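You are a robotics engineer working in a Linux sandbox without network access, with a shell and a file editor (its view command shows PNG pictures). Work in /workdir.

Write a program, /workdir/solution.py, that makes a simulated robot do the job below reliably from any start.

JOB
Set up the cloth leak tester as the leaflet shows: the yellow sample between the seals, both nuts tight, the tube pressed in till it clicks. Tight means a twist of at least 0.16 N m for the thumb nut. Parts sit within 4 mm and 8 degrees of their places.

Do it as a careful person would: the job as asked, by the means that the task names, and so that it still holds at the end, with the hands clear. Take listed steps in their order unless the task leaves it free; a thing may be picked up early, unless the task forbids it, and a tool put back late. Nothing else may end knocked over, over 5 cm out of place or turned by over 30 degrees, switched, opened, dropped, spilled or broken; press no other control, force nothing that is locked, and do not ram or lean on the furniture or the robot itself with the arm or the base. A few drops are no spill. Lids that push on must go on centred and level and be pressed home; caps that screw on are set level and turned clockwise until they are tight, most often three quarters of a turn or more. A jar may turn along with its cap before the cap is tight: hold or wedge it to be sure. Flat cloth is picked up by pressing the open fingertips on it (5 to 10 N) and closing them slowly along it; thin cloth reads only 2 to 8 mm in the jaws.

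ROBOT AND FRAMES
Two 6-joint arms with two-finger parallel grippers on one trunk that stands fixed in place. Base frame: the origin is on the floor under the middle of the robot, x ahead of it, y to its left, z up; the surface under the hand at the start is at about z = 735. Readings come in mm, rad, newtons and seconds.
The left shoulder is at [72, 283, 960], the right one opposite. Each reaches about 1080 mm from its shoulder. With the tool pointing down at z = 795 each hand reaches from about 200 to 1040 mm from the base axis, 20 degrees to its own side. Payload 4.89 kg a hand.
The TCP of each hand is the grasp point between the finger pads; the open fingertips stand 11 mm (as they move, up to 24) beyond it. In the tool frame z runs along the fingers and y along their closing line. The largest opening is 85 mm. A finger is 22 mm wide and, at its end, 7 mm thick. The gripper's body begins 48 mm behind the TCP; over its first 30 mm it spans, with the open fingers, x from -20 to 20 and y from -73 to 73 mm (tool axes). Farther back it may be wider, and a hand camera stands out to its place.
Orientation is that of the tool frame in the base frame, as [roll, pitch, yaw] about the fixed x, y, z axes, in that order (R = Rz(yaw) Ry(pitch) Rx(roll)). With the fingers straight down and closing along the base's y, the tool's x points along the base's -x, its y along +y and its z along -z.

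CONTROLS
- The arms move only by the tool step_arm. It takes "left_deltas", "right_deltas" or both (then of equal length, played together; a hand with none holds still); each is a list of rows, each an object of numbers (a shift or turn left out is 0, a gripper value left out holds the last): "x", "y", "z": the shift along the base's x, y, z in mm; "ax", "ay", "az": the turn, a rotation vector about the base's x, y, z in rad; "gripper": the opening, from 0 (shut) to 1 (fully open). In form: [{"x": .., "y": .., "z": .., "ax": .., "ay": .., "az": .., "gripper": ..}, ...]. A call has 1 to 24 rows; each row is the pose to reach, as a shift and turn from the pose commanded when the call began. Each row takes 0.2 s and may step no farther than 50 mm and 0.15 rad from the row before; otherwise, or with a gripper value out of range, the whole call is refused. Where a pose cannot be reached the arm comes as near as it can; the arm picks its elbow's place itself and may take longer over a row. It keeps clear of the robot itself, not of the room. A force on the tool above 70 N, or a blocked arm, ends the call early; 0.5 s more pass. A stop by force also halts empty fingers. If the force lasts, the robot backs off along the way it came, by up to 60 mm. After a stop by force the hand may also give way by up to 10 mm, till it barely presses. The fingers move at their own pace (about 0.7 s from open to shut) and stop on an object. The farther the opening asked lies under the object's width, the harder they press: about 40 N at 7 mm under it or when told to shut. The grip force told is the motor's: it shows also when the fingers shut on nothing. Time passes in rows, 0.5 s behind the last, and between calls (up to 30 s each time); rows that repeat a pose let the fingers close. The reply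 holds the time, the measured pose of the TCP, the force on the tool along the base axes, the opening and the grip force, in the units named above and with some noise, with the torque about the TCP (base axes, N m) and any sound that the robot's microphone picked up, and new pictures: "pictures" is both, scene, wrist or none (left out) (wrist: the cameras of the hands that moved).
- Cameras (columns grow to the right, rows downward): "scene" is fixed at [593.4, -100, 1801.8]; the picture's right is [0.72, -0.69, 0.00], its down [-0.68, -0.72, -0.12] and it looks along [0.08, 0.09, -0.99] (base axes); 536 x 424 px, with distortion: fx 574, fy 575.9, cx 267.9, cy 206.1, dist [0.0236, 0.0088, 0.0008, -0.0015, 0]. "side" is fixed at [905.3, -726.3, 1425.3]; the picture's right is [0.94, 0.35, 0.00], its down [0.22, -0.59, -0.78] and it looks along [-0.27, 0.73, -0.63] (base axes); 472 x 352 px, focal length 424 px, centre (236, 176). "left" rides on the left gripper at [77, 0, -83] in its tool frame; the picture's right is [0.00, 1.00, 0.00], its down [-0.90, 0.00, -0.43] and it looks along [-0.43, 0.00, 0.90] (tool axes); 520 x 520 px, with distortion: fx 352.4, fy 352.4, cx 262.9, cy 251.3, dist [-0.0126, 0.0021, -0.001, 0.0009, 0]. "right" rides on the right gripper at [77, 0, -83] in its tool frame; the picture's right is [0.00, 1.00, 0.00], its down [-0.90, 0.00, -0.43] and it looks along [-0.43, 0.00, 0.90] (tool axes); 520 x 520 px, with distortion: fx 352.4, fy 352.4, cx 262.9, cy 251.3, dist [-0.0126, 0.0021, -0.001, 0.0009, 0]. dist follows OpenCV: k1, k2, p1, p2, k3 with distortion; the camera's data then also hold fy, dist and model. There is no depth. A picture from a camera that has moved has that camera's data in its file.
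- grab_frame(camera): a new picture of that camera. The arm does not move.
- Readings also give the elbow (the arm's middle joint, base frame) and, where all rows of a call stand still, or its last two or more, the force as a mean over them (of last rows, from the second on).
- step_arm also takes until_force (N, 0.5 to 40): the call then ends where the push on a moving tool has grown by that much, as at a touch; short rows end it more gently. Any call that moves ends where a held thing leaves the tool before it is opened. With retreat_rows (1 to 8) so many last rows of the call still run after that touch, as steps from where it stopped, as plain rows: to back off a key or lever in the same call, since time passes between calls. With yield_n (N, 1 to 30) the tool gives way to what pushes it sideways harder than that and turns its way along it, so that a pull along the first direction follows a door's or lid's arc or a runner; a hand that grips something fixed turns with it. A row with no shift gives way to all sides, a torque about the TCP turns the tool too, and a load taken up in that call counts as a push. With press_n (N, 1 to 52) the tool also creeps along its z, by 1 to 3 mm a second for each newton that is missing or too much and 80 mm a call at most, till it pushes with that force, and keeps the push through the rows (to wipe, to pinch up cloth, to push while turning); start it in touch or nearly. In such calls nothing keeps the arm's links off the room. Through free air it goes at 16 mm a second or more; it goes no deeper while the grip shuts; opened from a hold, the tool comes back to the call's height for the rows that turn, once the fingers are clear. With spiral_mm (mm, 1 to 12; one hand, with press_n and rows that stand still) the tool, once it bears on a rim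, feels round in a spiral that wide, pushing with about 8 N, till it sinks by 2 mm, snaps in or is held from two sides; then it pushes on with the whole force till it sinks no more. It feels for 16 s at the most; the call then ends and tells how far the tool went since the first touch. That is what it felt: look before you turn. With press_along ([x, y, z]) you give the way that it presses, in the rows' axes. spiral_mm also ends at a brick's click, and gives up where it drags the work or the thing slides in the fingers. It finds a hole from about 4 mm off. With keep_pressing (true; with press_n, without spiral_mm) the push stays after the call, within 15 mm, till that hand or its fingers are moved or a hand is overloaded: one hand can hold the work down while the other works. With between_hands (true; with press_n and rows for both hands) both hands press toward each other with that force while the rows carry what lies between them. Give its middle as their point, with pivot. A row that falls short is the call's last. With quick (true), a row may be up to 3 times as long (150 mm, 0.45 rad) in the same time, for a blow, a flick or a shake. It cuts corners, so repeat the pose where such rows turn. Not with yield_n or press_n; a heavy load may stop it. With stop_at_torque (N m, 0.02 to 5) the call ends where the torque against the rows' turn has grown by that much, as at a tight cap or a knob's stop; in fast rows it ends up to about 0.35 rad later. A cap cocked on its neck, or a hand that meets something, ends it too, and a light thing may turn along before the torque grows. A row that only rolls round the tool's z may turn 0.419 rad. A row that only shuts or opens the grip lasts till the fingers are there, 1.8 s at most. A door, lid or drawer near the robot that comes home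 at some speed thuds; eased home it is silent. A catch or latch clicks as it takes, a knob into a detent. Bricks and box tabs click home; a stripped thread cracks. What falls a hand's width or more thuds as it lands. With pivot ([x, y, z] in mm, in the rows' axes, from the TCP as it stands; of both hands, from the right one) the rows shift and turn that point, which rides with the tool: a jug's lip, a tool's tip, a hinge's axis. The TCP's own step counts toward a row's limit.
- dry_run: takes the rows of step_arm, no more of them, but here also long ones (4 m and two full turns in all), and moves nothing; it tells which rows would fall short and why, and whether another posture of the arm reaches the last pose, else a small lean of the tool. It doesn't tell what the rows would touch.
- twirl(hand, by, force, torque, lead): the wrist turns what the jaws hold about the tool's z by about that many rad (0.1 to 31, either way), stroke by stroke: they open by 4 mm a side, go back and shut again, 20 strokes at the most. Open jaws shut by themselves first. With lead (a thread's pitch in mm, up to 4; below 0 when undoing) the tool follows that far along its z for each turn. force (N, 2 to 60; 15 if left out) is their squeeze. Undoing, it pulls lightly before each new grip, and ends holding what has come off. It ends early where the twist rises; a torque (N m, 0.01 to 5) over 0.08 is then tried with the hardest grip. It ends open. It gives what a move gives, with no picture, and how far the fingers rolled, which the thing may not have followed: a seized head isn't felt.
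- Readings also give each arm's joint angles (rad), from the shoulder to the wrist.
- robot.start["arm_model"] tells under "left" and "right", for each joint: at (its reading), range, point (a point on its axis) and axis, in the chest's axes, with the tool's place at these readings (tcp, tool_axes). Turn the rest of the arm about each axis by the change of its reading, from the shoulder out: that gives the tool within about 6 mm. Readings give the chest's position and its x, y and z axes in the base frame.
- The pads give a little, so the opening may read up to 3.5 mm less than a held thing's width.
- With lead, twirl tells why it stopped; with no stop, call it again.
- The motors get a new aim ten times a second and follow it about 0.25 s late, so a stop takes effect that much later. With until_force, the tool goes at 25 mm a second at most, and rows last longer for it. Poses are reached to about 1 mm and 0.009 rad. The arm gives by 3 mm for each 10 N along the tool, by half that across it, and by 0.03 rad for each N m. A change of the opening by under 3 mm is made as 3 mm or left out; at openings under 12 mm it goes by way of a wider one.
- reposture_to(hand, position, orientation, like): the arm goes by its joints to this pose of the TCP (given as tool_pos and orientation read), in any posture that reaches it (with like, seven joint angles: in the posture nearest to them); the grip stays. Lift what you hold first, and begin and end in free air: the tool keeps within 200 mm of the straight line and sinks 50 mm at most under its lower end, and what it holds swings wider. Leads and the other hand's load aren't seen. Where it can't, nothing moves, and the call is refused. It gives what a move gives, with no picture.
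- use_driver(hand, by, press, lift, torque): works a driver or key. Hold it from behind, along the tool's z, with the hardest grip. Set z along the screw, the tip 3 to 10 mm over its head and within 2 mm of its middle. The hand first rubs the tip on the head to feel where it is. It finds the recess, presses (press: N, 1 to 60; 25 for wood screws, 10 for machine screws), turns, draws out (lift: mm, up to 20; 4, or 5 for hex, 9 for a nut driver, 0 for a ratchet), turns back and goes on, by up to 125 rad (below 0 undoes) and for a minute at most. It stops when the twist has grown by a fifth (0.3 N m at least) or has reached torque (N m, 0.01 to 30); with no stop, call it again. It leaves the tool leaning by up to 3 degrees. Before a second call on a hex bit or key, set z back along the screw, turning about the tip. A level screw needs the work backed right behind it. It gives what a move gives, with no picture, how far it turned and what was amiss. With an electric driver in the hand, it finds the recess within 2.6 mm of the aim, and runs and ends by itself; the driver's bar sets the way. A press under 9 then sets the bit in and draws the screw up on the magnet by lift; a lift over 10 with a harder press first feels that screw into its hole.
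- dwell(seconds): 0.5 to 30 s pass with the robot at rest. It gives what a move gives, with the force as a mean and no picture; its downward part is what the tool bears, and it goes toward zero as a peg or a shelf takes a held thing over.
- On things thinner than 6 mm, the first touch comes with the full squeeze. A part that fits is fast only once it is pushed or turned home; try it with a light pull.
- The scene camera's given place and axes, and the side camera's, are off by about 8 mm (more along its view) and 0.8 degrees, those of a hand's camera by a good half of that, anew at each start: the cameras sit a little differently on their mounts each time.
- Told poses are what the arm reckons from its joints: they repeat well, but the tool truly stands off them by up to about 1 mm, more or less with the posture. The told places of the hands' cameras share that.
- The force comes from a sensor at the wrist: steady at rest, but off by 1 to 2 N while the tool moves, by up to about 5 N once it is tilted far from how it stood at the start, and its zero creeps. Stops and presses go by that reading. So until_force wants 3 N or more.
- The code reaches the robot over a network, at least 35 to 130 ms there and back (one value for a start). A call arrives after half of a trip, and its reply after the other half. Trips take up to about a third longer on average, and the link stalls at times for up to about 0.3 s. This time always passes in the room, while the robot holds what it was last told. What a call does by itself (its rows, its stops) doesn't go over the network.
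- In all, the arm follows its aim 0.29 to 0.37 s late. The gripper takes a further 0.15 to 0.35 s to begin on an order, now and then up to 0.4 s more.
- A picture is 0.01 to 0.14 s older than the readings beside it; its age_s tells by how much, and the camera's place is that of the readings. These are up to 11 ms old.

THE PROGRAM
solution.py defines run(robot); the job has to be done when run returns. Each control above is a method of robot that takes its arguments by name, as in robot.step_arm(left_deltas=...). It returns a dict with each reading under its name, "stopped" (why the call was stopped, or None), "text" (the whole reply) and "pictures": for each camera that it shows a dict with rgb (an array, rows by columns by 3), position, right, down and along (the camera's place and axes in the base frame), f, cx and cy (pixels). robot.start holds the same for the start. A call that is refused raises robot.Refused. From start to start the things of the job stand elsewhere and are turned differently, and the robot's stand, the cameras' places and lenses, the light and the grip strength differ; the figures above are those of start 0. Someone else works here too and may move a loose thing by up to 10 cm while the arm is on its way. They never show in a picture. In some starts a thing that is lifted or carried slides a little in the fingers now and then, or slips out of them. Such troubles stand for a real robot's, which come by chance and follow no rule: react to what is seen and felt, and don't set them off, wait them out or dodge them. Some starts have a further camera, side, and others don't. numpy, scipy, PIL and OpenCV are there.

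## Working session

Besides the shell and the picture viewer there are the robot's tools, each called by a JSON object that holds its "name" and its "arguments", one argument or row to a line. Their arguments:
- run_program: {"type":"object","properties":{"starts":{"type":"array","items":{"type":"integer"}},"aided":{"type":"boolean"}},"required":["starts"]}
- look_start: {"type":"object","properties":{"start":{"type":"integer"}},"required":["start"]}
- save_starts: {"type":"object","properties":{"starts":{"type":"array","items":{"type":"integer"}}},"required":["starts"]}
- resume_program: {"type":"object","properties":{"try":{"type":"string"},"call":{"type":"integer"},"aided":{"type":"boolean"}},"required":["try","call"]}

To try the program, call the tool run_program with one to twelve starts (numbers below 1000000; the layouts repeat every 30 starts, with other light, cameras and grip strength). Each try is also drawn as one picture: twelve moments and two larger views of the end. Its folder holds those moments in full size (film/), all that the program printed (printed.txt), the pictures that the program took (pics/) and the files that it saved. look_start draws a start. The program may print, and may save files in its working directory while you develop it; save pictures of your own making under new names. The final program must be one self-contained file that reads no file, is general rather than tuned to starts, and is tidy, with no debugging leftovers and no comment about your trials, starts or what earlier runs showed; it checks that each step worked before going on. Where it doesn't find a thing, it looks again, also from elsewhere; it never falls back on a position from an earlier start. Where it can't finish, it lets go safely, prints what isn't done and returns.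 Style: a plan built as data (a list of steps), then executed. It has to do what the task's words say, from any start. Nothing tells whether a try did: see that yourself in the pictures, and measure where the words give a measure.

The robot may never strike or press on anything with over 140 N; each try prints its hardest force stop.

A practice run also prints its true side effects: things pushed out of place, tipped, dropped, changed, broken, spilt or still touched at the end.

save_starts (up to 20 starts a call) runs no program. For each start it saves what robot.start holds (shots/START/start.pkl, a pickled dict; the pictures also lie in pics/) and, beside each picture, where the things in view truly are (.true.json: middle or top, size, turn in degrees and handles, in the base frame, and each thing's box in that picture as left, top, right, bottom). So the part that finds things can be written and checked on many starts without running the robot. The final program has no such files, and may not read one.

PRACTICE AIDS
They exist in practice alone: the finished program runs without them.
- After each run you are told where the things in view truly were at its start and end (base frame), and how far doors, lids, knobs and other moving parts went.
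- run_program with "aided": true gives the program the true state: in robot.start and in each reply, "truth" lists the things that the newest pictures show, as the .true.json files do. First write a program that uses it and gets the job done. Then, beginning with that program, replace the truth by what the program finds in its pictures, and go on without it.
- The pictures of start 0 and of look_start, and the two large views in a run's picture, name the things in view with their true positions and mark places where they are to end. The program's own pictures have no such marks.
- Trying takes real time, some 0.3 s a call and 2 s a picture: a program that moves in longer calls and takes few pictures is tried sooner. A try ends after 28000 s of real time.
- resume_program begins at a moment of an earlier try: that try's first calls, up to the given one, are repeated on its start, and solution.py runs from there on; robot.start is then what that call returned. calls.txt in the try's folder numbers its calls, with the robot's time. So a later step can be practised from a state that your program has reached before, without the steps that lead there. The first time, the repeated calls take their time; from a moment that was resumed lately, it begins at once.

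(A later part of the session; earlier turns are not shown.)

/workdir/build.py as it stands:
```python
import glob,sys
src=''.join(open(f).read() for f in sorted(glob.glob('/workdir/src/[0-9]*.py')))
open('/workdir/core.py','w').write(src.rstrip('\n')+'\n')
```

```bash
cd /workdir && cat src/60_arm.py src/65_grasp.py src/70_job.py
```

```text
# ------------------------------------------------------------------------------------------ motion

TUCKED = np.array([0, -0.5, 1.9, 1.4, PI / 2, 0])
PARKED = TUCKED - (PI / 2, 0, 0, 0, 0, 0)
HEADROOM = 165      # height over the board up to which things may stand that have been moved unseen


def pointing(yaw, tilt=0):
    """Fingers down and leaning by `tilt` toward the heading `yaw`, with the camera behind them."""
    return spun(Z, yaw) @ spun(Y, -tilt) @ DOWN


def apart(a, b):
    """The distance and the angle between two poses."""
    return norm(a[..., :3, 3] - b[..., :3, 3]), norm(turn_of(a[..., :3, :3] @ np.swapaxes(b[..., :3, :3], -1, -2)))


def blend(start, end, shares):
    shares = np.asarray(shares)[:, None]
    rotation = turn(shares * turn_of(end[:3, :3] @ start[:3, :3].T)) @ start[:3, :3]
    return frame(start[:3, 3] + shares * (end[:3, 3] - start[:3, 3]), rotation)


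def eased(length):
    """Shares of a way of so many full rows, with gentle first and last rows."""
    speeds = np.ones(int(np.ceil(length)) + 2)
    speeds[[0, -2, -1]] = 0.5, 0.5, 0.2
    speeds = np.r_[speeds, [0.15]]
    return np.cumsum(speeds) / speeds.sum()


def through(poses, pace):
    """Rows that lead from the first pose through the others, by at most `pace` mm a row."""
    legs = []
    for start, end in zip(poses, poses[1:]):
        distance, angle = apart(start, end)
        count = max(int(np.ceil(max(distance / pace, angle / 0.05) - 0.05)), 1)
        legs.append(blend(start, end, np.arange(1, count + 1) / count))
    return np.concatenate(legs)


class Arm:
    """One arm with its gripper and camera. Every move starts from the pose that was last measured."""

    def __init__(self, robot, side, world):
        self.robot, self.side, self.world = robot, side, world
        self.reply = robot.start
        self.linkage = Linkage(robot.start["arm_model"][side], np.array(robot.start["chest position"]))
        self.mount = np.eye(4)
        self.load = None        # the thing in the fingers, with its pose in the tool frame
        self.sounds = []

    def read(self, name):
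        return np.array(self.reply[f"{self.side}_{name}"], float)

    @property
    def pose(self):
        return frame(self.read("tool_pos"), Rotation.from_euler("xyz", self.read("orientation")).as_matrix())

    @property
    def joints(self):
        return np.delete(self.read("joint angles"), 2)

    @property
    def opening(self):
        return int(np.clip(np.round(self.read("width")), 0, FULL_OPENING))

    @property
    def held(self):
        return self.load.at(self.pose @ self.load.pose)

    @property
    def is_gripping(self):
        return self.read("grasp_force") > 2

    def command(self, control, **arguments):
        try:
            self.reply = getattr(self.robot, control)(**arguments)
        except self.robot.Refused as refusal:
            raise Trouble(f"{control} was refused: {refusal}") from refusal
        self.sounds += [line for line in self.reply["text"].splitlines() if line.startswith("heard")]
        return self.reply

    def rows(self, poses, opening=None):
        here, rows = self.pose, []
        for pose in poses:
            change = np.r_[pose[:3, 3] - here[:3, 3], turn_of(pose[:3, :3] @ here[:3, :3].T)]
            rows.append(dict(zip(("x", "y", "z", "ax", "ay", "az"), map(float, change))))
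            if opening is not None:
                rows[-1]["gripper"] = float(np.clip(opening / FULL_OPENING, 0, 1))
        return {f"{self.side}_deltas": rows}

    def play(self, poses, opening=None, **options):
        """Runs through the poses. Tells why it stopped early, if it did."""
        for part in np.array_split(poses, -(-len(poses) // 24)):
            if self.command("step_arm", **self.rows(part, opening), **options)["stopped"]:
                return self.reply["stopped"]
            if "press_n" not in options and apart(self.pose, part[-1])[0] > 9:
                return "the arm fell short"
        return None

    def glide(self, pose, pace=25, opening=None, **options):
        """Goes straight to the pose, by at most `pace` mm a row. Tells why it stopped early, if it did."""
        distance, angle = apart(self.pose, pose)
        return self.play(blend(self.pose, pose, eased(max(distance / pace, angle / 0.1))), opening, **options)

    def rest(self, opening=None, rows=3, **options):
        """Stands still, so that the arm settles and the fingers get to their opening."""
        return self.play([self.pose] * rows, opening, **options)

    def rise(self, height):
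        """Goes straight up by that much, or as far as the arm reaches."""
        poses = shifted(self.pose, np.outer(np.linspace(0, height, 13), Z))
        return self.glide(poses[max(np.append(self.linkage.joints(poses)[1], False).argmin() - 1, 0)], 10)

    def look(self):
        self.rest(rows=1, pictures="wrist")
        fingers = Thing("fingers", finger_shape(self.opening), self.pose)
        return View(self.reply["pictures"][self.side], self.world.board, self.mount, self.pose, fingers)

    def gaps(self, joints, opening, obstacles, load=None, reach=30):
        """For each row of joint angles, the gaps from the balls of arm, hand and load to the obstacles."""
        tools, centres, radii = self.linkage.forward(joints)
        balls = hand_balls(int(opening))
        if load is not None:
            hull = carry(load.pose, load.shape.hull)
            balls = np.vstack([balls, np.c_[hull, np.zeros(len(hull))]])
        centres, radii = np.concatenate([centres, carry(tools, balls[:, :3])], 1), np.r_[radii, balls[:, 3]]
        gaps = np.full(centres.shape[:2], float(reach))
        radii = np.broadcast_to(radii, gaps.shape)
        for thing in obstacles:
            near = thing.is_near(centres, radii + reach)
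            gaps[near] = np.minimum(gaps[near], thing.distance(centres[near]) - radii[near])
        return gaps, radii[0]

    def rate(self, lanes, openings, obstacles):
        """What it costs to lead the hand along each lane of poses; infinite where that cannot be done."""
        joints, within = self.linkage.joints(lanes.reshape(-1, 4, 4))
        joints, costs = joints.reshape(len(lanes), -1, 6), np.full(len(lanes), np.inf)
        able = within.reshape(len(lanes), -1).all(1) & (np.ptp(joints, axis=1).max(1) < 1)
        if able.any():
            joints = joints[able]
            strain = np.maximum(0.6 - joints[..., 2].min(1), 0) + np.maximum(np.abs(joints[:, 0, 5]) - 2.6, 0) / 2
            strain += 0.9 * angle_between(lanes[able, 0, :3, 2], -Z) ** 3
            costs[able] = strain + 0.03 * np.abs(joints[:, -1] - self.joints).max(1)
            for opening, stops in zip(openings, (joints, joints[:, :1])):
                gaps, radii = self.gaps(stops.reshape(-1, 6), opening, obstacles, reach=16)
                gaps = gaps.reshape(len(joints), -1, len(radii)).min(1)
                crowding = np.exp(-np.maximum(gaps, 0) / np.where(radii > 0, 5, 1.5))
                costs[able] += np.where(gaps.min(1) > 0.5, 0.15 * crowding.max(1) + 0.002 * crowding.sum(1), np.inf)
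        return costs

    def climb(self, joints, height):
        """Joint angles that lead straight up until hand and load are that high, drawn in as the reach demands."""
        pose = self.linkage.forward(joints[None])[0][0]
        points = hand_balls(0)[:, :3]
        if self.load:
            points = np.vstack([points, carry(self.load.pose, self.load.shape.hull)])
        inward = unit((np.diag(self.linkage.mirror)[:3] * self.linkage.origin - pose[:3, 3]) * (1, 1, 0))
        steps = [joints]
        for up in np.linspace(0, max(height - carry(pose, points)[:, 2].min(), 0), 7)[1:]:
            choices, within = self.linkage.joints(shifted(pose, up * Z + np.outer(np.arange(0, 300, 5), inward)))
            steps += list(choices[within & (np.abs(choices[:, 5] - joints[5]) < 1)][:1])
        return steps

    def route(self, goal, opening):
        """Joint angles, close together, that lead to the goal over whatever is or may be on the table."""
        start, safe = self.linkage.joints(self.pose[None])[0][0], self.world.board[2, 3] + HEADROOM
        routes = [[start, goal]] if apart(*self.linkage.forward(np.array([start, goal]))[0])[0] < 60 else []
        routes += [self.climb(start, safe + up) + self.climb(goal, safe + up)[::-1] for up in range(0, 301, 40)]
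        tucks = [TUCKED + end * (1, 0, 0, 0, 0, 1) for end in (start, goal)]
        routes += [self.climb(start, safe + 100) + tucks + self.climb(goal, safe + 100)[::-1]]
        obstacles = self.world.obstacles(self.load and self.load.name)
        best = (-FAR, None)
        for route in routes:
            path = np.vstack([np.linspace(a, b, 2 + int(np.abs(a - b).max() / 0.015)) for a, b in zip(route, route[1:])])
            gaps = self.gaps(path, opening, obstacles, self.load)[0].min(1)
            gone = np.r_[0, np.cumsum(np.abs(np.diff(path, axis=0)).max(1))]
            wanted = np.minimum(22, np.minimum(gaps[0] - 2 + 40 * gone, gaps[-1] - 2 + 40 * (gone[-1] - gone)))
            if (gaps - wanted).min() >= 0:
                return path
            if gaps.min() > min(3, gaps[0] - 2, gaps[-1] - 2):
                best = max(best, ((gaps - wanted).min(), path), key=lambda pair: pair[0])
        if best[1] is None:
            raise Trouble("there is no clear way for the arm")
        return best[1]

    def travel(self, goal, opening=None):
        """Goes through free air to a tool pose or to joint angles."""
        if goal.ndim == 2:
            (goal,), (within,) = self.linkage.joints(goal[None])
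            if not within:
                raise Trouble("a pose is out of reach")
        path = self.route(goal, max(self.opening, opening or 0))
        poses = self.linkage.forward(path)[0]
        distances, angles = apart(poses[1:], poses[:-1])
        lengths = np.r_[0, np.cumsum(np.maximum(distances / (42 if self.load is None else 30), angles / 0.125) + 1e-9)]
        path = np.stack([np.interp(eased(lengths[-1]) * lengths[-1], lengths, joint) for joint in path.T], 1)
        stopped = self.play(self.linkage.forward(path)[0], opening)
        if stopped:
            raise Trouble(f"the arm was stopped on its way: {stopped}")

    def outlook(self, target, distance, wish):
        """Joint angles at which the camera looks at the target, turned as nearly as wished as it can be."""
        tools = pointing(*grid(np.radians(np.arange(0, 360, 10)), np.radians(np.arange(-40, 51, 5))).T)
        tools[:, :3, 3] = target - carry(tools @ CAMERA, [distance * unit(np.array([0, -0.15, 1]))])[:, 0]
        joints, within = self.linkage.joints(tools)
        costs = apart(tools, wish)[1] + 0.02 * np.abs(joints - self.joints).max(1)
        choices = joints[[i for i in np.argsort(costs) if within[i]][:200]]
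        if len(choices):
            choices = choices[self.gaps(choices, FULL_OPENING, self.world.obstacles())[0].min(1) > 25]
        return choices[0] if len(choices) else None


# ------------------------------------------------------------------------------------------ grasps

@dataclass(eq=False)
class Hold:
    """A way to hold a shape: the tool's pose in the shape's frame."""
    tool: np.ndarray
    cost: float


@lru_cache(maxsize=None)
def holds(shape):
    """The holds across a shape's y, best first: upright, deep and on the middle of the pads."""
    low, high = shape.grip[1:]
    pad = grid(np.linspace(-11, 11, 89), [0], fingertip(shape.held_width) - np.linspace(0, 20, 81))
    found = []
    for tilt, (rank, tip), aside in product(np.radians(range(-70, 71, 10)), enumerate(shape.tips), (0, 5, -5, 9, -9)):
        points = carry(pointing(0, tilt), pad)
        rise = tip - points[:, 2].min()
        touching = points[(points[:, 2] + rise >= low) & (points[:, 2] + rise <= high)]
        offset = aside - touching[:, 0].mean()
        contact = touching[np.abs(touching[:, 0] + offset) < 0.3, 2]
        if len(contact) and np.ptp(contact) >= min(0.45 * (high - low), 9):
            cost = 1.5 * abs(tilt) + 0.3 * rank + 0.1 * abs(aside)
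            found.append(Hold(shifted(pointing(0, tilt), (offset, 0, rise)), cost))
    if shape.fallen and not shape.reversible:
        overturn = frame((low + high) * Z, turn(PI * Y))
        found += [Hold(overturn @ hold.tool, hold.cost) for hold in found]
    return sorted(found, key=lambda hold: hold.cost)


def alike(shape, pose):
    """The poses in which the shape lies just as it does in this one."""
    count = 24 if shape.round else 2
    poses = pose @ spun(Z, np.arange(count) * 2 * PI / count)
    return np.concatenate([poses, poses @ frame(shape.height * Z, turn(PI * Y))]) if shape.reversible else poses


def squared(thing, board):
    """The thing's pose, spun about its own axis if it is round, so that its y is level."""
    axis = thing.pose[:3, 2]
    if not thing.shape.round:
        return thing.pose
    side = unit(np.cross(Z, axis)) if abs(axis[2]) < 0.998 else board[:3, 1]
    front = unit(np.cross(side, axis))
    return frame(thing.pose[:3, 3], np.c_[front, np.cross(axis, front), axis])


def lanes(tools, rise, back=0):
    """For each tool pose the way out: straight up by `rise`, then back along the fingers."""
    ups = np.r_[0, np.linspace(6, rise, 1 + int(rise / 14))]
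    stops = [shifted(tools, up * Z) for up in ups]
    return np.stack(stops + [stops[-1] @ frame(-share * back * Z) for share in (0.5, 1) if back], -3)


@dataclass(eq=False)
class Way:
    """A way for the hand to get at a thing, or to put it down."""
    pose: np.ndarray        # the thing's pose
    lane: np.ndarray        # tool poses, from the one at the thing outward
    opening: float
    cost: float


def best_way(arm, thing, poses, tool, rise, back=0):
    """The best way to come at the thing, in one of these poses, with the tool at `tool` in its frame."""
    width = thing.shape.grip[0]
    poses = poses[(poses @ tool)[:, 2, 2] < -0.3]
    ways = lanes(poses @ tool, rise, back)
    obstacles = arm.world.obstacles(thing.name)
    for room, extra in ((14, 0), (7, 0.3)) if len(poses) else ():
        costs = arm.rate(ways, (width + room, thing.shape.held_width), obstacles) + extra
        for i in np.argsort(costs)[:np.count_nonzero(costs < np.inf)][:4]:
            if arm.rate(ways[i:i + 1], [width + room], [thing.at(poses[i])])[0] < np.inf:
                return Way(poses[i], ways[i], width + room, costs[i])
    return None


def plan_grasp(arm, thing, goals, rise):
    """The best hold with which to take the thing and put it in one of the goal poses, and the way to take it."""
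    poses, best, enough = alike(thing.shape, squared(thing, arm.world.board)), (np.inf, None, None), np.inf
    for hold in holds(thing.shape):
        if hold.cost > min(enough, best[0] - 0.3):
            break
        take = best_way(arm, thing, poses, hold.tool, 32, 60)
        put = take and hold.cost + take.cost < best[0] and best_way(arm, thing, goals, hold.tool, rise)
        if put and hold.cost + take.cost + put.cost < best[0]:
            best, enough = (hold.cost + take.cost + put.cost, hold, take), min(enough, hold.cost + take.cost + 0.25)
    return best[1:]


# ---------------------------------------------------------------------------------------- the plan

@dataclass(frozen=True)
class Step:
    action: str         # the method of Job that carries it out
    part: str
    shape: Shape
    host: str           # what the part goes onto
    seat: tuple         # where its foot ends up, in the host's frame
    depth: float        # how far it is guided before it gets there
    slack: float = 2.5  # how far above its seat it may be left by this step


PLAN = [
    Step("put", "cup", CUP, "base", (0, 0, 17), 4.5),
    Step("put", "sleeve 1", SLEEVE, "base", (RODS[0], 0, 15.3), 108),
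    Step("put", "sleeve 2", SLEEVE, "base", (RODS[1], 0, 15.3), 108),
    Step("put", "well plate", WELL_PLATE, "base", (0, 0, 70.5), 52.5),
    Step("put", "seal 1", SEAL, "well plate", (0, 0, 8.5), 21),
    Step("put", "hoop", HOOP, "well plate", (0, 0, 14.7), 15),
    Step("put", "seal 2", SEAL, "well plate", (0, 0, 23.7), 6),
    Step("put", "clamp plate", CLAMP_PLATE, "base", (0, 0, 100.5), 22.5),
    Step("put", "nut 1", NUT, "base", (RODS[0], 0, 108.5), 14.5, slack=11),
    Step("tighten", "nut 1", NUT, "base", (RODS[0], 0, 108.5), 14.5),
    Step("put", "nut 2", NUT, "base", (RODS[1], 0, 108.5), 14.5, slack=11),
    Step("tighten", "nut 2", NUT, "base", (RODS[1], 0, 108.5), 14.5),
    Step("tighten", "nut 1", NUT, "base", (RODS[0], 0, 108.5), 14.5),
    Step("put", "tube", TUBE, "clamp plate", (0, 0, 8.5), 15.5, slack=5),
    Step("press", "tube", TUBE, "clamp plate", (0, 0, 8.5), 15.5),
    Step("put", "funnel", FUNNEL, "tube", (0, 0, 129), 21, slack=3.5),
]
```

```bash
cd /workdir && cat src/80_run.py
```

```text
ATTEMPTS = 6
PITCH = 1.25            # of the rods' thread
TIGHT = 0.27            # N m to which the nuts are turned; the job asks for 0.16
PUSHES = (22, 36, 50)   # N with which the tube is pressed, until it clicks
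STRAIGHT_DOWN = [0, 0, -1]


class Job:
    """Carries out the plan with the right arm; the left one is parked out of the way."""

    def __init__(self, robot):
        self.robot, self.world = robot, World()
        self.arm, self.idle = Arm(robot, "right", self.world), Arm(robot, "left", self.world)
        self.seated = {}    # the step that put each part in, and how far above its seat it is
        self.lost = set()   # parts that are not where they were last seen

    # ---- finding things

    def facing(self, yaw=0, tilt=0):
        return pointing(turn_of(self.world.board[:3, :3])[2] + PI / 2 + yaw, tilt)

    def pictures(self, outlooks):
        """Views of targets, each from a distance and a side; those that cannot be taken are left out."""
        views = []
        for target, distance, yaw, tilt in outlooks:
            joints = self.arm.outlook(target, distance, self.facing(yaw, tilt))
            if joints is not None:
                self.arm.travel(joints, FULL_OPENING)
                views.append(self.arm.look())
        if not views:
            raise Trouble("the camera cannot be brought to look there")
        return views

    def survey(self, number):
        """Views of the whole table, from other places each time."""
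        spot = self.world.spot
        if number % 2 == 0:
            return self.pictures([(spot(x, 0), 480, 0, 0.1 * number) for x in (-360, -120, 120, 360)])
        places = [(x, -90) for x in (450, 225, 0, -225, -450)] + [(x, 130) for x in (-450, -225, 0, 225, 450)]
        return self.pictures([(spot(x, y), 350, number * PI / 2, 0) for x, y in places])

    def get_bearings(self, attempt):
        """Finds the board, the way the hand camera sits, and the parts."""
        world = self.world
        scenes = [View(self.robot.start["pictures"]["scene"])]
        if attempt:
            self.arm.travel(TUCKED)
            scenes.append(View(self.robot.grab_frame(camera="scene")["pictures"]["scene"]))
        world.board[:] = find_board(scenes, BOARD_TOP)
        self.idle.travel(PARKED)
        views = self.survey(attempt)
        base = world.search("base", BASE, views, world.spot(0, 20), 60)
        if not base:
            raise Trouble("the tester's base was not found")
        world.things["base"] = base
        sides = (0, 0.45), (PI / 2, 0), (0, -0.45), (-PI / 2, 0), (3, 0)
        close = self.pictures([(base.middle - 20 * Z, 280, yaw + attempt, tilt) for yaw, tilt in sides])
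        world.things["base"] = calibrate(base, views + close, self.arm.mount)
        world.board[:] = world.base.pose @ inverse(BASE_ON_BOARD)
        shapes = {step.part: step.shape for step in PLAN}
        for name in sorted(shapes, key=lambda name: -shapes[name].half.prod()):
            thing = world.find(name, shapes[name], views)
            if thing:
                world.things[name] = thing

    def look_closely(self, step, around, radius, side=0):
        """The part, if it shows near a point from three sides. It may also be caught on the way to its seat."""
        world = self.world
        around = np.r_[around[:2], world.ground(around[None], step.part)[0] + 15]
        views = self.pictures([(around, 200 + radius, side + yaw, tilt) for yaw, tilt in ((0, 0.2), (1.9, 0), (-1.9, 0))])
        guesses = [world.find(step.part, step.shape, views, around, radius)]
        if step.host in world.things and norm(self.seat(step)[:2, 3] - around[:2]) < radius:
            shifts = grid(span(3, 1), span(3, 1), np.arange(0, step.depth + 6))
            caught = seek(Thing(step.part, step.shape, self.seat(step)), views, shifts, SEATED, world.others(step.part))
            guesses.append(world.refine(caught, views))
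        thing = best_of(guesses)
        return thing if thing and thing.match > SURE else None

    def locate(self, step):
        """Looks for a part round where it was last, then all over the table."""
        last = self.world.things.pop(step.part, None)
        thing, shun = last and self.look_closely(step, last.middle, 130), []
        for number in range(3):
            views = [] if thing else self.survey(number)
            for _ in range(0 if thing else 2):
                guess = None if thing else self.world.find(step.part, step.shape, views, shun=shun)
                if guess:
                    thing = self.look_closely(step, guess.middle, 50, number)
                    shun.append(guess.middle)
        if not thing:
            raise Trouble(f"the {step.part} is nowhere to be seen")
        self.world.things[step.part] = thing
        self.lost.discard(step.part)

    def follow(self, name, view):
        """Brings a part and its neighbours up to date from a picture; any of them may have been moved."""
        world = self.world
        old = world.things[name]
        thing = world.refine(old, [view])
        if thing.match < GOOD:
            thing = best_of([thing, world.find(name, old.shape, [view], old.middle, 120)])
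        if thing.match < SURE:
            self.lost.add(name)
            raise Trouble(f"the {name} is not where it was")
        world.things[name] = thing
        for other in world.others(name):
            if other.name not in ("base", *self.seated) and norm(other.middle - thing.middle) < 200:
                if fit(other, [view], RESTING, world.others(other.name)).match < SURE:
                    moved = world.search(other.name, other.shape, [view], thing.middle, 90)
                    if moved and moved.match > GOOD and norm(moved.middle - other.middle) < 120:
                        world.things[other.name] = moved

    # ---- the tester as it grows

    def seat(self, step):
        return self.world.things[step.host].pose @ frame(step.seat)

    def height(self, step, thing):
        """How far the part is above its seat, and how far it is off to the side or out of true there."""
        pose = inverse(self.seat(step)) @ thing.pose
        middle = carry(pose, [thing.shape.middle])[0] - thing.shape.middle
        return middle[2], norm(middle[:2]) + 40 * thing.at(pose).tilt

    def sight_host(self, step, view):
        """Brings the tester up to date from a picture, so that the seat is known as this view has it."""
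        world, arm = self.world, self.arm
        for name in dict.fromkeys(["base", step.host]):
            old = world.things[name]
            others = [other for other in world.others(name) if other.name != step.part]
            others += [arm.held if arm.load else world.things[step.part]]
            seen = fit(old, [view], (1, 1, 0.5, 0.0005, 0.0005, 0.003), others, reaches=(3, 2.5, 2, 2))
            if seen.match < GOOD:
                sought = seek(old, [view], grid(span(8, 0.5), span(8, 0.5), [0]), (1, 1, 0.5, 0.0005, 0.0005, 0.02), others)
                seen = sought if sought.match > seen.match + 0.1 else seen
            if seen.match > SURE:
                world.things[name] = seen
            for part, (earlier, height) in self.seated.items() if name == "base" else ():
                world.things[part].pose = self.seat(earlier) @ frame(height * Z)

    def sight_seated(self, step, views):
        """The part as it shows at its seat, or a little above it."""
        thing = Thing(step.part, step.shape, self.seat(step))
        shifts = grid([0], [0], np.arange(-1, max(step.slack, 3) + 1, 0.5))
        return seek(thing, views, shifts, SEATED, self.world.others(step.part), reaches=(3, 2.5, 2, 2))

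    def is_seated(self, step, thing):
        height, offset = self.height(step, thing)
        return -3 < height < step.slack and offset < 4

    def verify(self, step):
        """Looks whether the part sits where it should; from elsewhere too, if the first look leaves doubt."""
        views = [self.arm.look()]
        self.sight_host(step, views[0])
        thing = self.sight_seated(step, views)
        if thing.match < SURE + 0.08 or not self.is_seated(step, thing):
            views = self.pictures([(thing.middle, 200, yaw, 0.2) for yaw in (0, 1.9, -1.9)])
            thing = self.sight_seated(step, views)
        if thing.match < SURE - 0.05 or not self.is_seated(step, thing):
            self.seated.pop(step.part, None)
            self.lost.add(step.part)
            raise Trouble(f"the {step.part} does not sit where it should")
        height = self.height(step, thing)[0] if step.slack > 4 else 0
        self.seated[step.part] = step, height
        self.world.things[step.part] = thing.at(self.seat(step) @ frame(height * Z))

    # ---- handling

    def aims(self, step, thing):
        """Where the part may be taken, best first: to its seat, or to a rest from which to take it anew."""
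        yield alike(step.shape, self.seat(step)), max(step.depth + 10, 40)
        for tilt in sorted((0, *step.shape.fallen)):
            if tilt == 0 or 0.5 < tilt < thing.tilt - 0.5 or self.arm.load and tilt > 0.5:
                yield self.world.free_rests(step.shape, tilt, self.world.spot(0, -100)), 40

    def pick_up(self, step):
        world, arm = self.world, self.arm
        for attempt in range(5):
            thing = world.things[step.part]
            plans = (plan_grasp(arm, thing, goals, rise) for goals, rise in self.aims(step, thing))
            hold, way = next((plan for plan in plans if plan[0]), (None, None))
            if not hold:
                self.lost.add(step.part)
                raise Trouble(f"there is no way to take the {step.part}")
            distance, angle = apart(arm.pose, way.lane[-1])
            if attempt and distance < 12 and angle < 0.15:
                break
            arm.travel(way.lane[-1], FULL_OPENING)
            self.follow(step.part, arm.look())
        else:
            raise Trouble(f"the {step.part} does not stay in one place")
        if arm.play(through([arm.pose, *way.lane[::-1]], 4.5), way.opening, until_force=8):
            raise Trouble(f"the fingers met something on their way to the {step.part}")
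        thing = fit(thing.at(way.pose), [arm.look()], (2, 2, 0.6, 0.004, 0.004, 0.03), world.others(step.part))
        if thing.match < SURE - 0.1:
            raise Trouble(f"the {step.part} is not between the fingers")
        if apart(arm.pose, thing.pose @ hold.tool)[0] > 0.7:
            arm.glide(thing.pose @ hold.tool, 2)
        offset = (inverse(thing.pose @ hold.tool) @ arm.pose)[:3, 3] * (1, 0, 1)
        arm.rest(step.shape.grip[0] - step.shape.squeeze)
        if abs(arm.read("width") - step.shape.held_width) > 4.5 or not arm.is_gripping:
            raise Trouble(f"the fingers did not get the {step.part}")
        arm.load = thing.at(inverse(hold.tool @ frame(offset)))
        stopped = arm.play(through([arm.pose, *way.lane[1:]], 8))
        if stopped or not arm.is_gripping:
            raise Trouble(f"the {step.part} did not come along")

    def sight_load(self, view):
        """Brings the pose of the part in the fingers up to date. Tells whether the picture shows it there."""
        arm, shape = self.arm, self.arm.load.shape
        widths = arm.read("width") - np.array([1, 0.2, 1.8]) if shape.squash else [shape.grip[0]]
        squashes = [np.diag([1, width / shape.grip[0], 1, 1]) for width in widths]
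        shapes = [arm.held.at(arm.held.pose @ squash) for squash in squashes]
        axes, others = arm.pose[:3, :3], self.world.others(arm.load.name)
        guesses = [fit(held, [view], (1, 0.3, 0.4, 0.004, 0.015, 0.004), others, axes, (3, 2.5, 2, 2)) for held in shapes]
        if best_of(guesses).match < GOOD:
            pivot = arm.pose @ frame((fingertip(arm.opening) - 8) * Z)
            swings = pivot @ spun(Y, span(0.6, 0.05)) @ inverse(pivot)
            shifts = grid(span(16, 0.8), [0], span(16, 0.8)) @ axes.T
            scores = np.array([scan(arm.held.at(swung), [view], shifts) for swung in swings @ shapes[0].pose])
            swing, shift = np.unravel_index(scores.argmax(), scores.shape)
            slid = [fit(held.at(shifted(swings[swing] @ held.pose, shifts[shift])), [view],
                        (2, 0.3, 2, 0.004, 0.05, 0.02), others, axes) for held in shapes]
            guesses = slid if best_of(slid).match > best_of(guesses).match + 0.08 else guesses
        best = best_of(guesses)
        if best.match > SURE - 0.1:
            arm.load = best.at(inverse(arm.pose) @ best.pose @ inverse(squashes[guesses.index(best)]))
        return best.match > SURE - 0.1

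    def lower(self, start, gap, slow_from):
        """Goes straight down from `gap` above a seat until the part touches; slowly where it is likely to."""
        heights = [gap]
        while heights[-1] > -6:
            heights.append(heights[-1] - (1.2 if heights[-1] < 7 or heights[-1] > slow_from else 4))
        self.arm.play(shifted(start, np.outer(np.array(heights[1:]) - gap, Z)), until_force=6)
        if not self.arm.is_gripping:
            raise Trouble(f"the {self.arm.load.name} left the fingers")

    def insert(self, step, way):
        """Lines the part up over its seat and feels it down; round about where it is caught on an edge."""
        arm, turn_in_seat = self.arm, inverse(self.seat(step)) @ way.pose
        view = arm.look()
        if not self.sight_load(view):
            self.set_down(step, anywhere=True)
            raise Trouble(f"the {step.part} does not show in the fingers")
        self.sight_host(step, view)
        start = shifted(self.seat(step) @ turn_in_seat @ inverse(arm.load.pose), (step.depth + 3) * Z)
        distance, angle = apart(shifted(way.lane[0], (step.depth + 3) * Z), start)
        if distance > 5 or angle > 0.06:
            return False
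        arm.glide(start, 4)
        for attempt in range(4):
            self.lower(arm.pose, self.height(step, arm.held)[0], step.depth - 18)
            if not -2 < self.height(step, arm.held)[0] < step.slack - 0.5:
                self.sight_load(arm.look())
            if self.height(step, arm.held)[0] < step.slack - 0.5:
                return True
            if self.height(step, arm.held)[1] > 5 or attempt == 3:
                break
            arm.rest(press_n=9, spiral_mm=2 + attempt, press_along=STRAIGHT_DOWN)
        raise Trouble(f"the {step.part} does not go down to its seat")

    def let_go(self, way):
        arm = self.arm
        self.world.things[arm.load.name], arm.load = arm.held, None
        arm.rest(way.opening)
        if arm.rise(way.lane[-1][2, 3] - way.lane[0][2, 3]):
            raise Trouble("the hand did not come free")

    def set_down(self, step, anywhere=False):
        """Puts the part down on a free place of the board."""
        arm = self.arm
        aims = list(self.aims(step, arm.load))[1:]
        way = next(filter(None, (best_way(arm, arm.load, goals, inverse(arm.load.pose), rise) for goals, rise in aims)), None)
        if not way:
            raise Trouble(f"there is no place to put the {step.part} down")
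        arm.travel(way.lane[-1])
        self.lower(arm.pose, arm.pose[2, 3] - way.lane[0][2, 3], 0 if anywhere else FAR)
        self.let_go(way)

    # ---- the steps

    def put(self, step):
        """Brings the part to its seat, by way of other places and holds where that is needed."""
        world, arm = self.world, self.arm
        for _ in range(8):
            if not arm.load:
                if step.part in self.lost or step.part not in world.things:
                    self.locate(step)
                if self.is_seated(step, world.things[step.part]):
                    return self.verify(step)
                self.pick_up(step)
            goals, rise = next(self.aims(step, arm.load))
            way = best_way(arm, arm.load, goals, inverse(arm.load.pose), rise)
            if not way:
                self.set_down(step)
                continue
            arm.travel(way.lane[-1])
            if self.insert(step, way):
                self.let_go(way)
                return self.verify(step)
        raise Trouble(f"no hold on the {step.part} gets it to its seat")

    def tighten(self, step):
        """Runs the nut down its rod until it takes the twist, looking after each go how far it has come."""
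        world, arm = self.world, self.arm
        nut, hold = world.things[step.part], holds(step.shape)[0]
        way = best_way(arm, nut, alike(nut.shape, nut.pose), hold.tool, 30)
        if not way:
            raise Trouble(f"the hand cannot get over the {step.part}")
        arm.travel(way.lane[-1], way.opening)
        loose = replace(step, slack=step.depth)
        stopped = None
        for _ in range(7):
            view = arm.look()
            self.sight_host(step, view)
            nut = self.sight_seated(loose, [view])
            height = self.height(step, nut)[0] if nut.match > SURE else self.seated[step.part][1]
            self.seated[step.part] = step, height
            if stopped:
                break
            centred = self.seat(step)[:3, 3] + (max(height, 0) + hold.tool[2, 3]) * Z
            upright = frame(centred, swing(arm.pose[:3, 2], -Z) @ arm.pose[:3, :3])
            if arm.play(through([arm.pose, upright], 3), until_force=8):
                raise Trouble(f"the fingers met something on their way to the {step.part}")
            turns = np.clip(height / PITCH + 1, 1, 4.9)
            stopped = arm.command("twirl", hand=arm.side, by=float(2 * PI * turns), force=15, torque=TIGHT, lead=PITCH)["stopped"]
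        arm.rise(40)
        if not stopped or "twist" not in stopped or height > step.slack:
            raise Trouble(f"the {step.part} did not come tight")
        self.verify(step)

    def press(self, step):
        """Presses on the tube's rim with the fingertips, harder each time, until it clicks."""
        world, arm, opening = self.world, self.arm, 14
        yaws, tilts = grid(np.radians(np.arange(0, 360, 15)), span(0.5, 0.1)).T
        tools = pointing(yaws, tilts)
        tips = np.c_[11 * np.sign(tilts), 0 * tilts, np.full(len(tilts), fingertip(opening))]
        tools = tools @ frame(-tips)
        rim = world.things[step.part].pose @ frame(step.shape.height * Z)
        ways = lanes(shifted(tools, rim[:3, 3]), 15)
        costs = arm.rate(ways, [opening], world.obstacles(step.part)) + 3 * np.abs(tilts)
        if costs.min() == np.inf:
            raise Trouble(f"the hand cannot get over the {step.part}")
        arm.travel(ways[costs.argmin(), -1], opening)
        tube = fit(world.things[step.part], [arm.look()], (1, 1, 0.5, 0.02, 0.02, 0.01), world.others(step.part))
        rim = tube.pose @ frame(step.shape.height * Z) if tube.match > SURE else rim
        touch = shifted(tools[costs.argmin()], rim[:3, 3])
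        arm.glide(shifted(touch, 4 * Z), 4)
        if not arm.play(through([arm.pose, shifted(touch, -5 * Z)], 1), until_force=5):
            raise Trouble(f"the fingers missed the {step.part}")
        for push in PUSHES:
            if not self.has_clicked():
                arm.rest(rows=8, press_n=push, press_along=STRAIGHT_DOWN)
        arm.rise(35)
        arm.rest(FULL_OPENING)
        if not self.has_clicked():
            raise Trouble(f"the {step.part} did not click")
        self.verify(step)

    def has_clicked(self):
        return any("snap" in sound or "click" in sound for sound in self.arm.sounds)

    def recover(self):
        """Gets the hand up and clear, with its part if it still has it."""
        arm = self.arm
        arm.rest()
        if arm.load and not arm.is_gripping:
            self.lost.add(arm.load.name)
            self.world.things[arm.load.name], arm.load = arm.held, None
        if not arm.load and arm.is_gripping:
            arm.rest(arm.opening + 20)
        if arm.pose[2, 3] < self.world.board[2, 3] + 330:
            arm.rise(125)

    def persist(self, action):
        """Tries an action until it works."""
        for attempt in range(ATTEMPTS):
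            try:
                return action(attempt)
            except Trouble as trouble:
                print(f"{trouble}; {'trying again' if attempt < ATTEMPTS - 1 else 'giving up'}")
                self.recover()
        raise Trouble("too many attempts have failed")

    def carry_out(self, step):
        if step.action == "put":
            self.arm.sounds.clear()
        self.persist(lambda attempt: getattr(self, step.action)(step))

    def withdraw(self, step):
        """Puts down what is still in the fingers and takes the hand away from the work."""
        if self.arm.load:
            self.set_down(step, anywhere=True)
        self.arm.travel(TUCKED, FULL_OPENING)


def run(robot):
    job, left = Job(robot), list(PLAN)
    try:
        job.persist(job.get_bearings)
        while left:
            job.carry_out(left[0])
            left.pop(0)
    except Trouble:
        print("Not done:", ", ".join(f"{step.action} the {step.part}" for step in left))
    try:
        job.persist(lambda attempt: job.withdraw((left or PLAN)[0]))
    except Trouble:
        print("Not done: taking the hand clear")
```

```bash
cd /workdir && python3 build.py && python3 -c "import core" && nproc && free -g
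```

```text
2
               total        used        free      shared  buff/cache   available
Mem:               3           0           3           0           0           3
Swap:              0           0           0
```

{"name": "run_program", "arguments": {
  "starts": [4,1],
  "aided": true
}}

```text
start 4: the program ran to its end; ended at 940 s after 238 calls; force stops 0; side effects: none; picture: runs/013_start4/film.png
truly, at the start (base frame, mm): drip cup middle [353.0, -45.0, 769.0], turned -151.0 degrees; leg sleeve middle [369.0, -178.0, 773.0], turned 62.0 degrees; leg sleeve middle [344.0, -120.0, 773.0], turned -169.0 degrees; well plate middle [495.0, 130.0, 769.0], turned -90.0 degrees; seal ring middle [600.0, 60.0, 757.0], turned -90.0 degrees; seal ring middle [600.0, 145.0, 757.0], turned -90.0 degrees; cloth sample hoop middle [600.0, 230.0, 758.0], turned -90.0 degrees; clamp plate middle [495.0, -330.0, 766.0], turned -90.0 degrees; funnel middle [623.0, -331.0, 776.0], turned -73.0 degrees; thumb nut middle [385.0, -270.0, 753.0], turned -90.0 degrees; thumb nut middle [385.0, -340.0, 753.0], turned -90.0 degrees; sight tube middle [605.0, -270.0, 821.0], turned -90.0 degrees; tester leaflet middle [776.0, -93.0, 868.0], turned -91.0 degrees; tester base middle [515.0, -100.0, 807.0], turned -90.0 degrees; grey work board middle [495.0, -100.0, 753.0], turned -90.0 degrees
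truly, at the end (base frame, mm): drip cup middle [514.0, -100.0, 785.0], turned 178.0 degrees; leg sleeve middle [514.0, -158.0, 789.0], turned 79.0 degrees; leg sleeve middle [515.0, -42.0, 789.0], turned 159.0 degrees; well plate middle [514.0, -100.0, 832.0], turned -90.0 degrees; seal ring middle [515.0, -99.0, 843.0], turned 180.0 degrees; seal ring middle [514.0, -100.0, 828.0], turned -120.0 degrees; cloth sample hoop middle [515.0, -99.0, 835.0], turned -165.0 degrees; clamp plate middle [515.0, -100.0, 858.0], turned -90.0 degrees; funnel middle [515.0, -101.0, 1013.0], turned -29.0 degrees; thumb nut middle [515.0, -42.0, 862.0], turned 146.0 degrees; thumb nut middle [514.0, -158.0, 862.0], turned 154.0 degrees; sight tube middle [515.0, -100.0, 930.0], turned -75.0 degrees

start 1: the program ran to its end; ended at 1171 s after 297 calls; force stops 0; side effects: none; picture: runs/013_start1/film.png
truly, at the start (base frame, mm): drip cup middle [574.0, -559.0, 769.0], turned -138.0 degrees; leg sleeve middle [651.0, -210.0, 744.0], turned 94.0 degrees; leg sleeve middle [500.0, -346.0, 773.0], turned 26.0 degrees; well plate middle [445.0, -320.0, 769.0], turned -90.0 degrees; seal ring middle [550.0, -390.0, 757.0], turned -90.0 degrees; seal ring middle [550.0, -305.0, 757.0], turned -90.0 degrees; cloth sample hoop middle [550.0, -220.0, 758.0], turned -90.0 degrees; clamp plate middle [445.0, -780.0, 766.0], turned -90.0 degrees; funnel middle [533.0, -896.0, 776.0], turned 103.0 degrees; thumb nut middle [335.0, -720.0, 753.0], turned -90.0 degrees; thumb nut middle [320.0, -791.0, 753.0], turned 46.0 degrees; sight tube middle [555.0, -720.0, 821.0], turned -90.0 degrees; door lever middle [872.0, 261.0, 1021.0], turned to -0.0 degrees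 (shut 0.0, open 40.0)
truly, at the end (base frame, mm): drip cup middle [465.0, -550.0, 785.0], turned -109.0 degrees; leg sleeve middle [464.0, -608.0, 789.0], turned 53.0 degrees; leg sleeve middle [465.0, -491.0, 789.0], turned 11.0 degrees; well plate middle [465.0, -550.0, 832.0], turned -90.0 degrees; seal ring middle [465.0, -550.0, 843.0], turned -120.0 degrees; seal ring middle [464.0, -551.0, 828.0], turned -180.0 degrees; cloth sample hoop middle [465.0, -550.0, 835.0], turned -165.0 degrees; clamp plate middle [465.0, -551.0, 858.0], turned -90.0 degrees; funnel middle [464.0, -552.0, 1013.0], turned 163.0 degrees; thumb nut middle [465.0, -492.0, 862.0], turned 153.0 degrees; thumb nut middle [465.0, -608.0, 862.0], turned -84.0 degrees; sight tube middle [465.0, -551.0, 930.0], turned -105.0 degrees
truly, parts that move: door lever turns from 0 (shut) to 40 (open) degrees: -0 at the start, -0 to -0 on the way, -0 at the end; door turns from 0 (shut) to 100 (open) degrees: 0 at the start, 0 to 0 on the way, 0 at the end
t171 the sleeve 2 is not between the fingers; trying again
```

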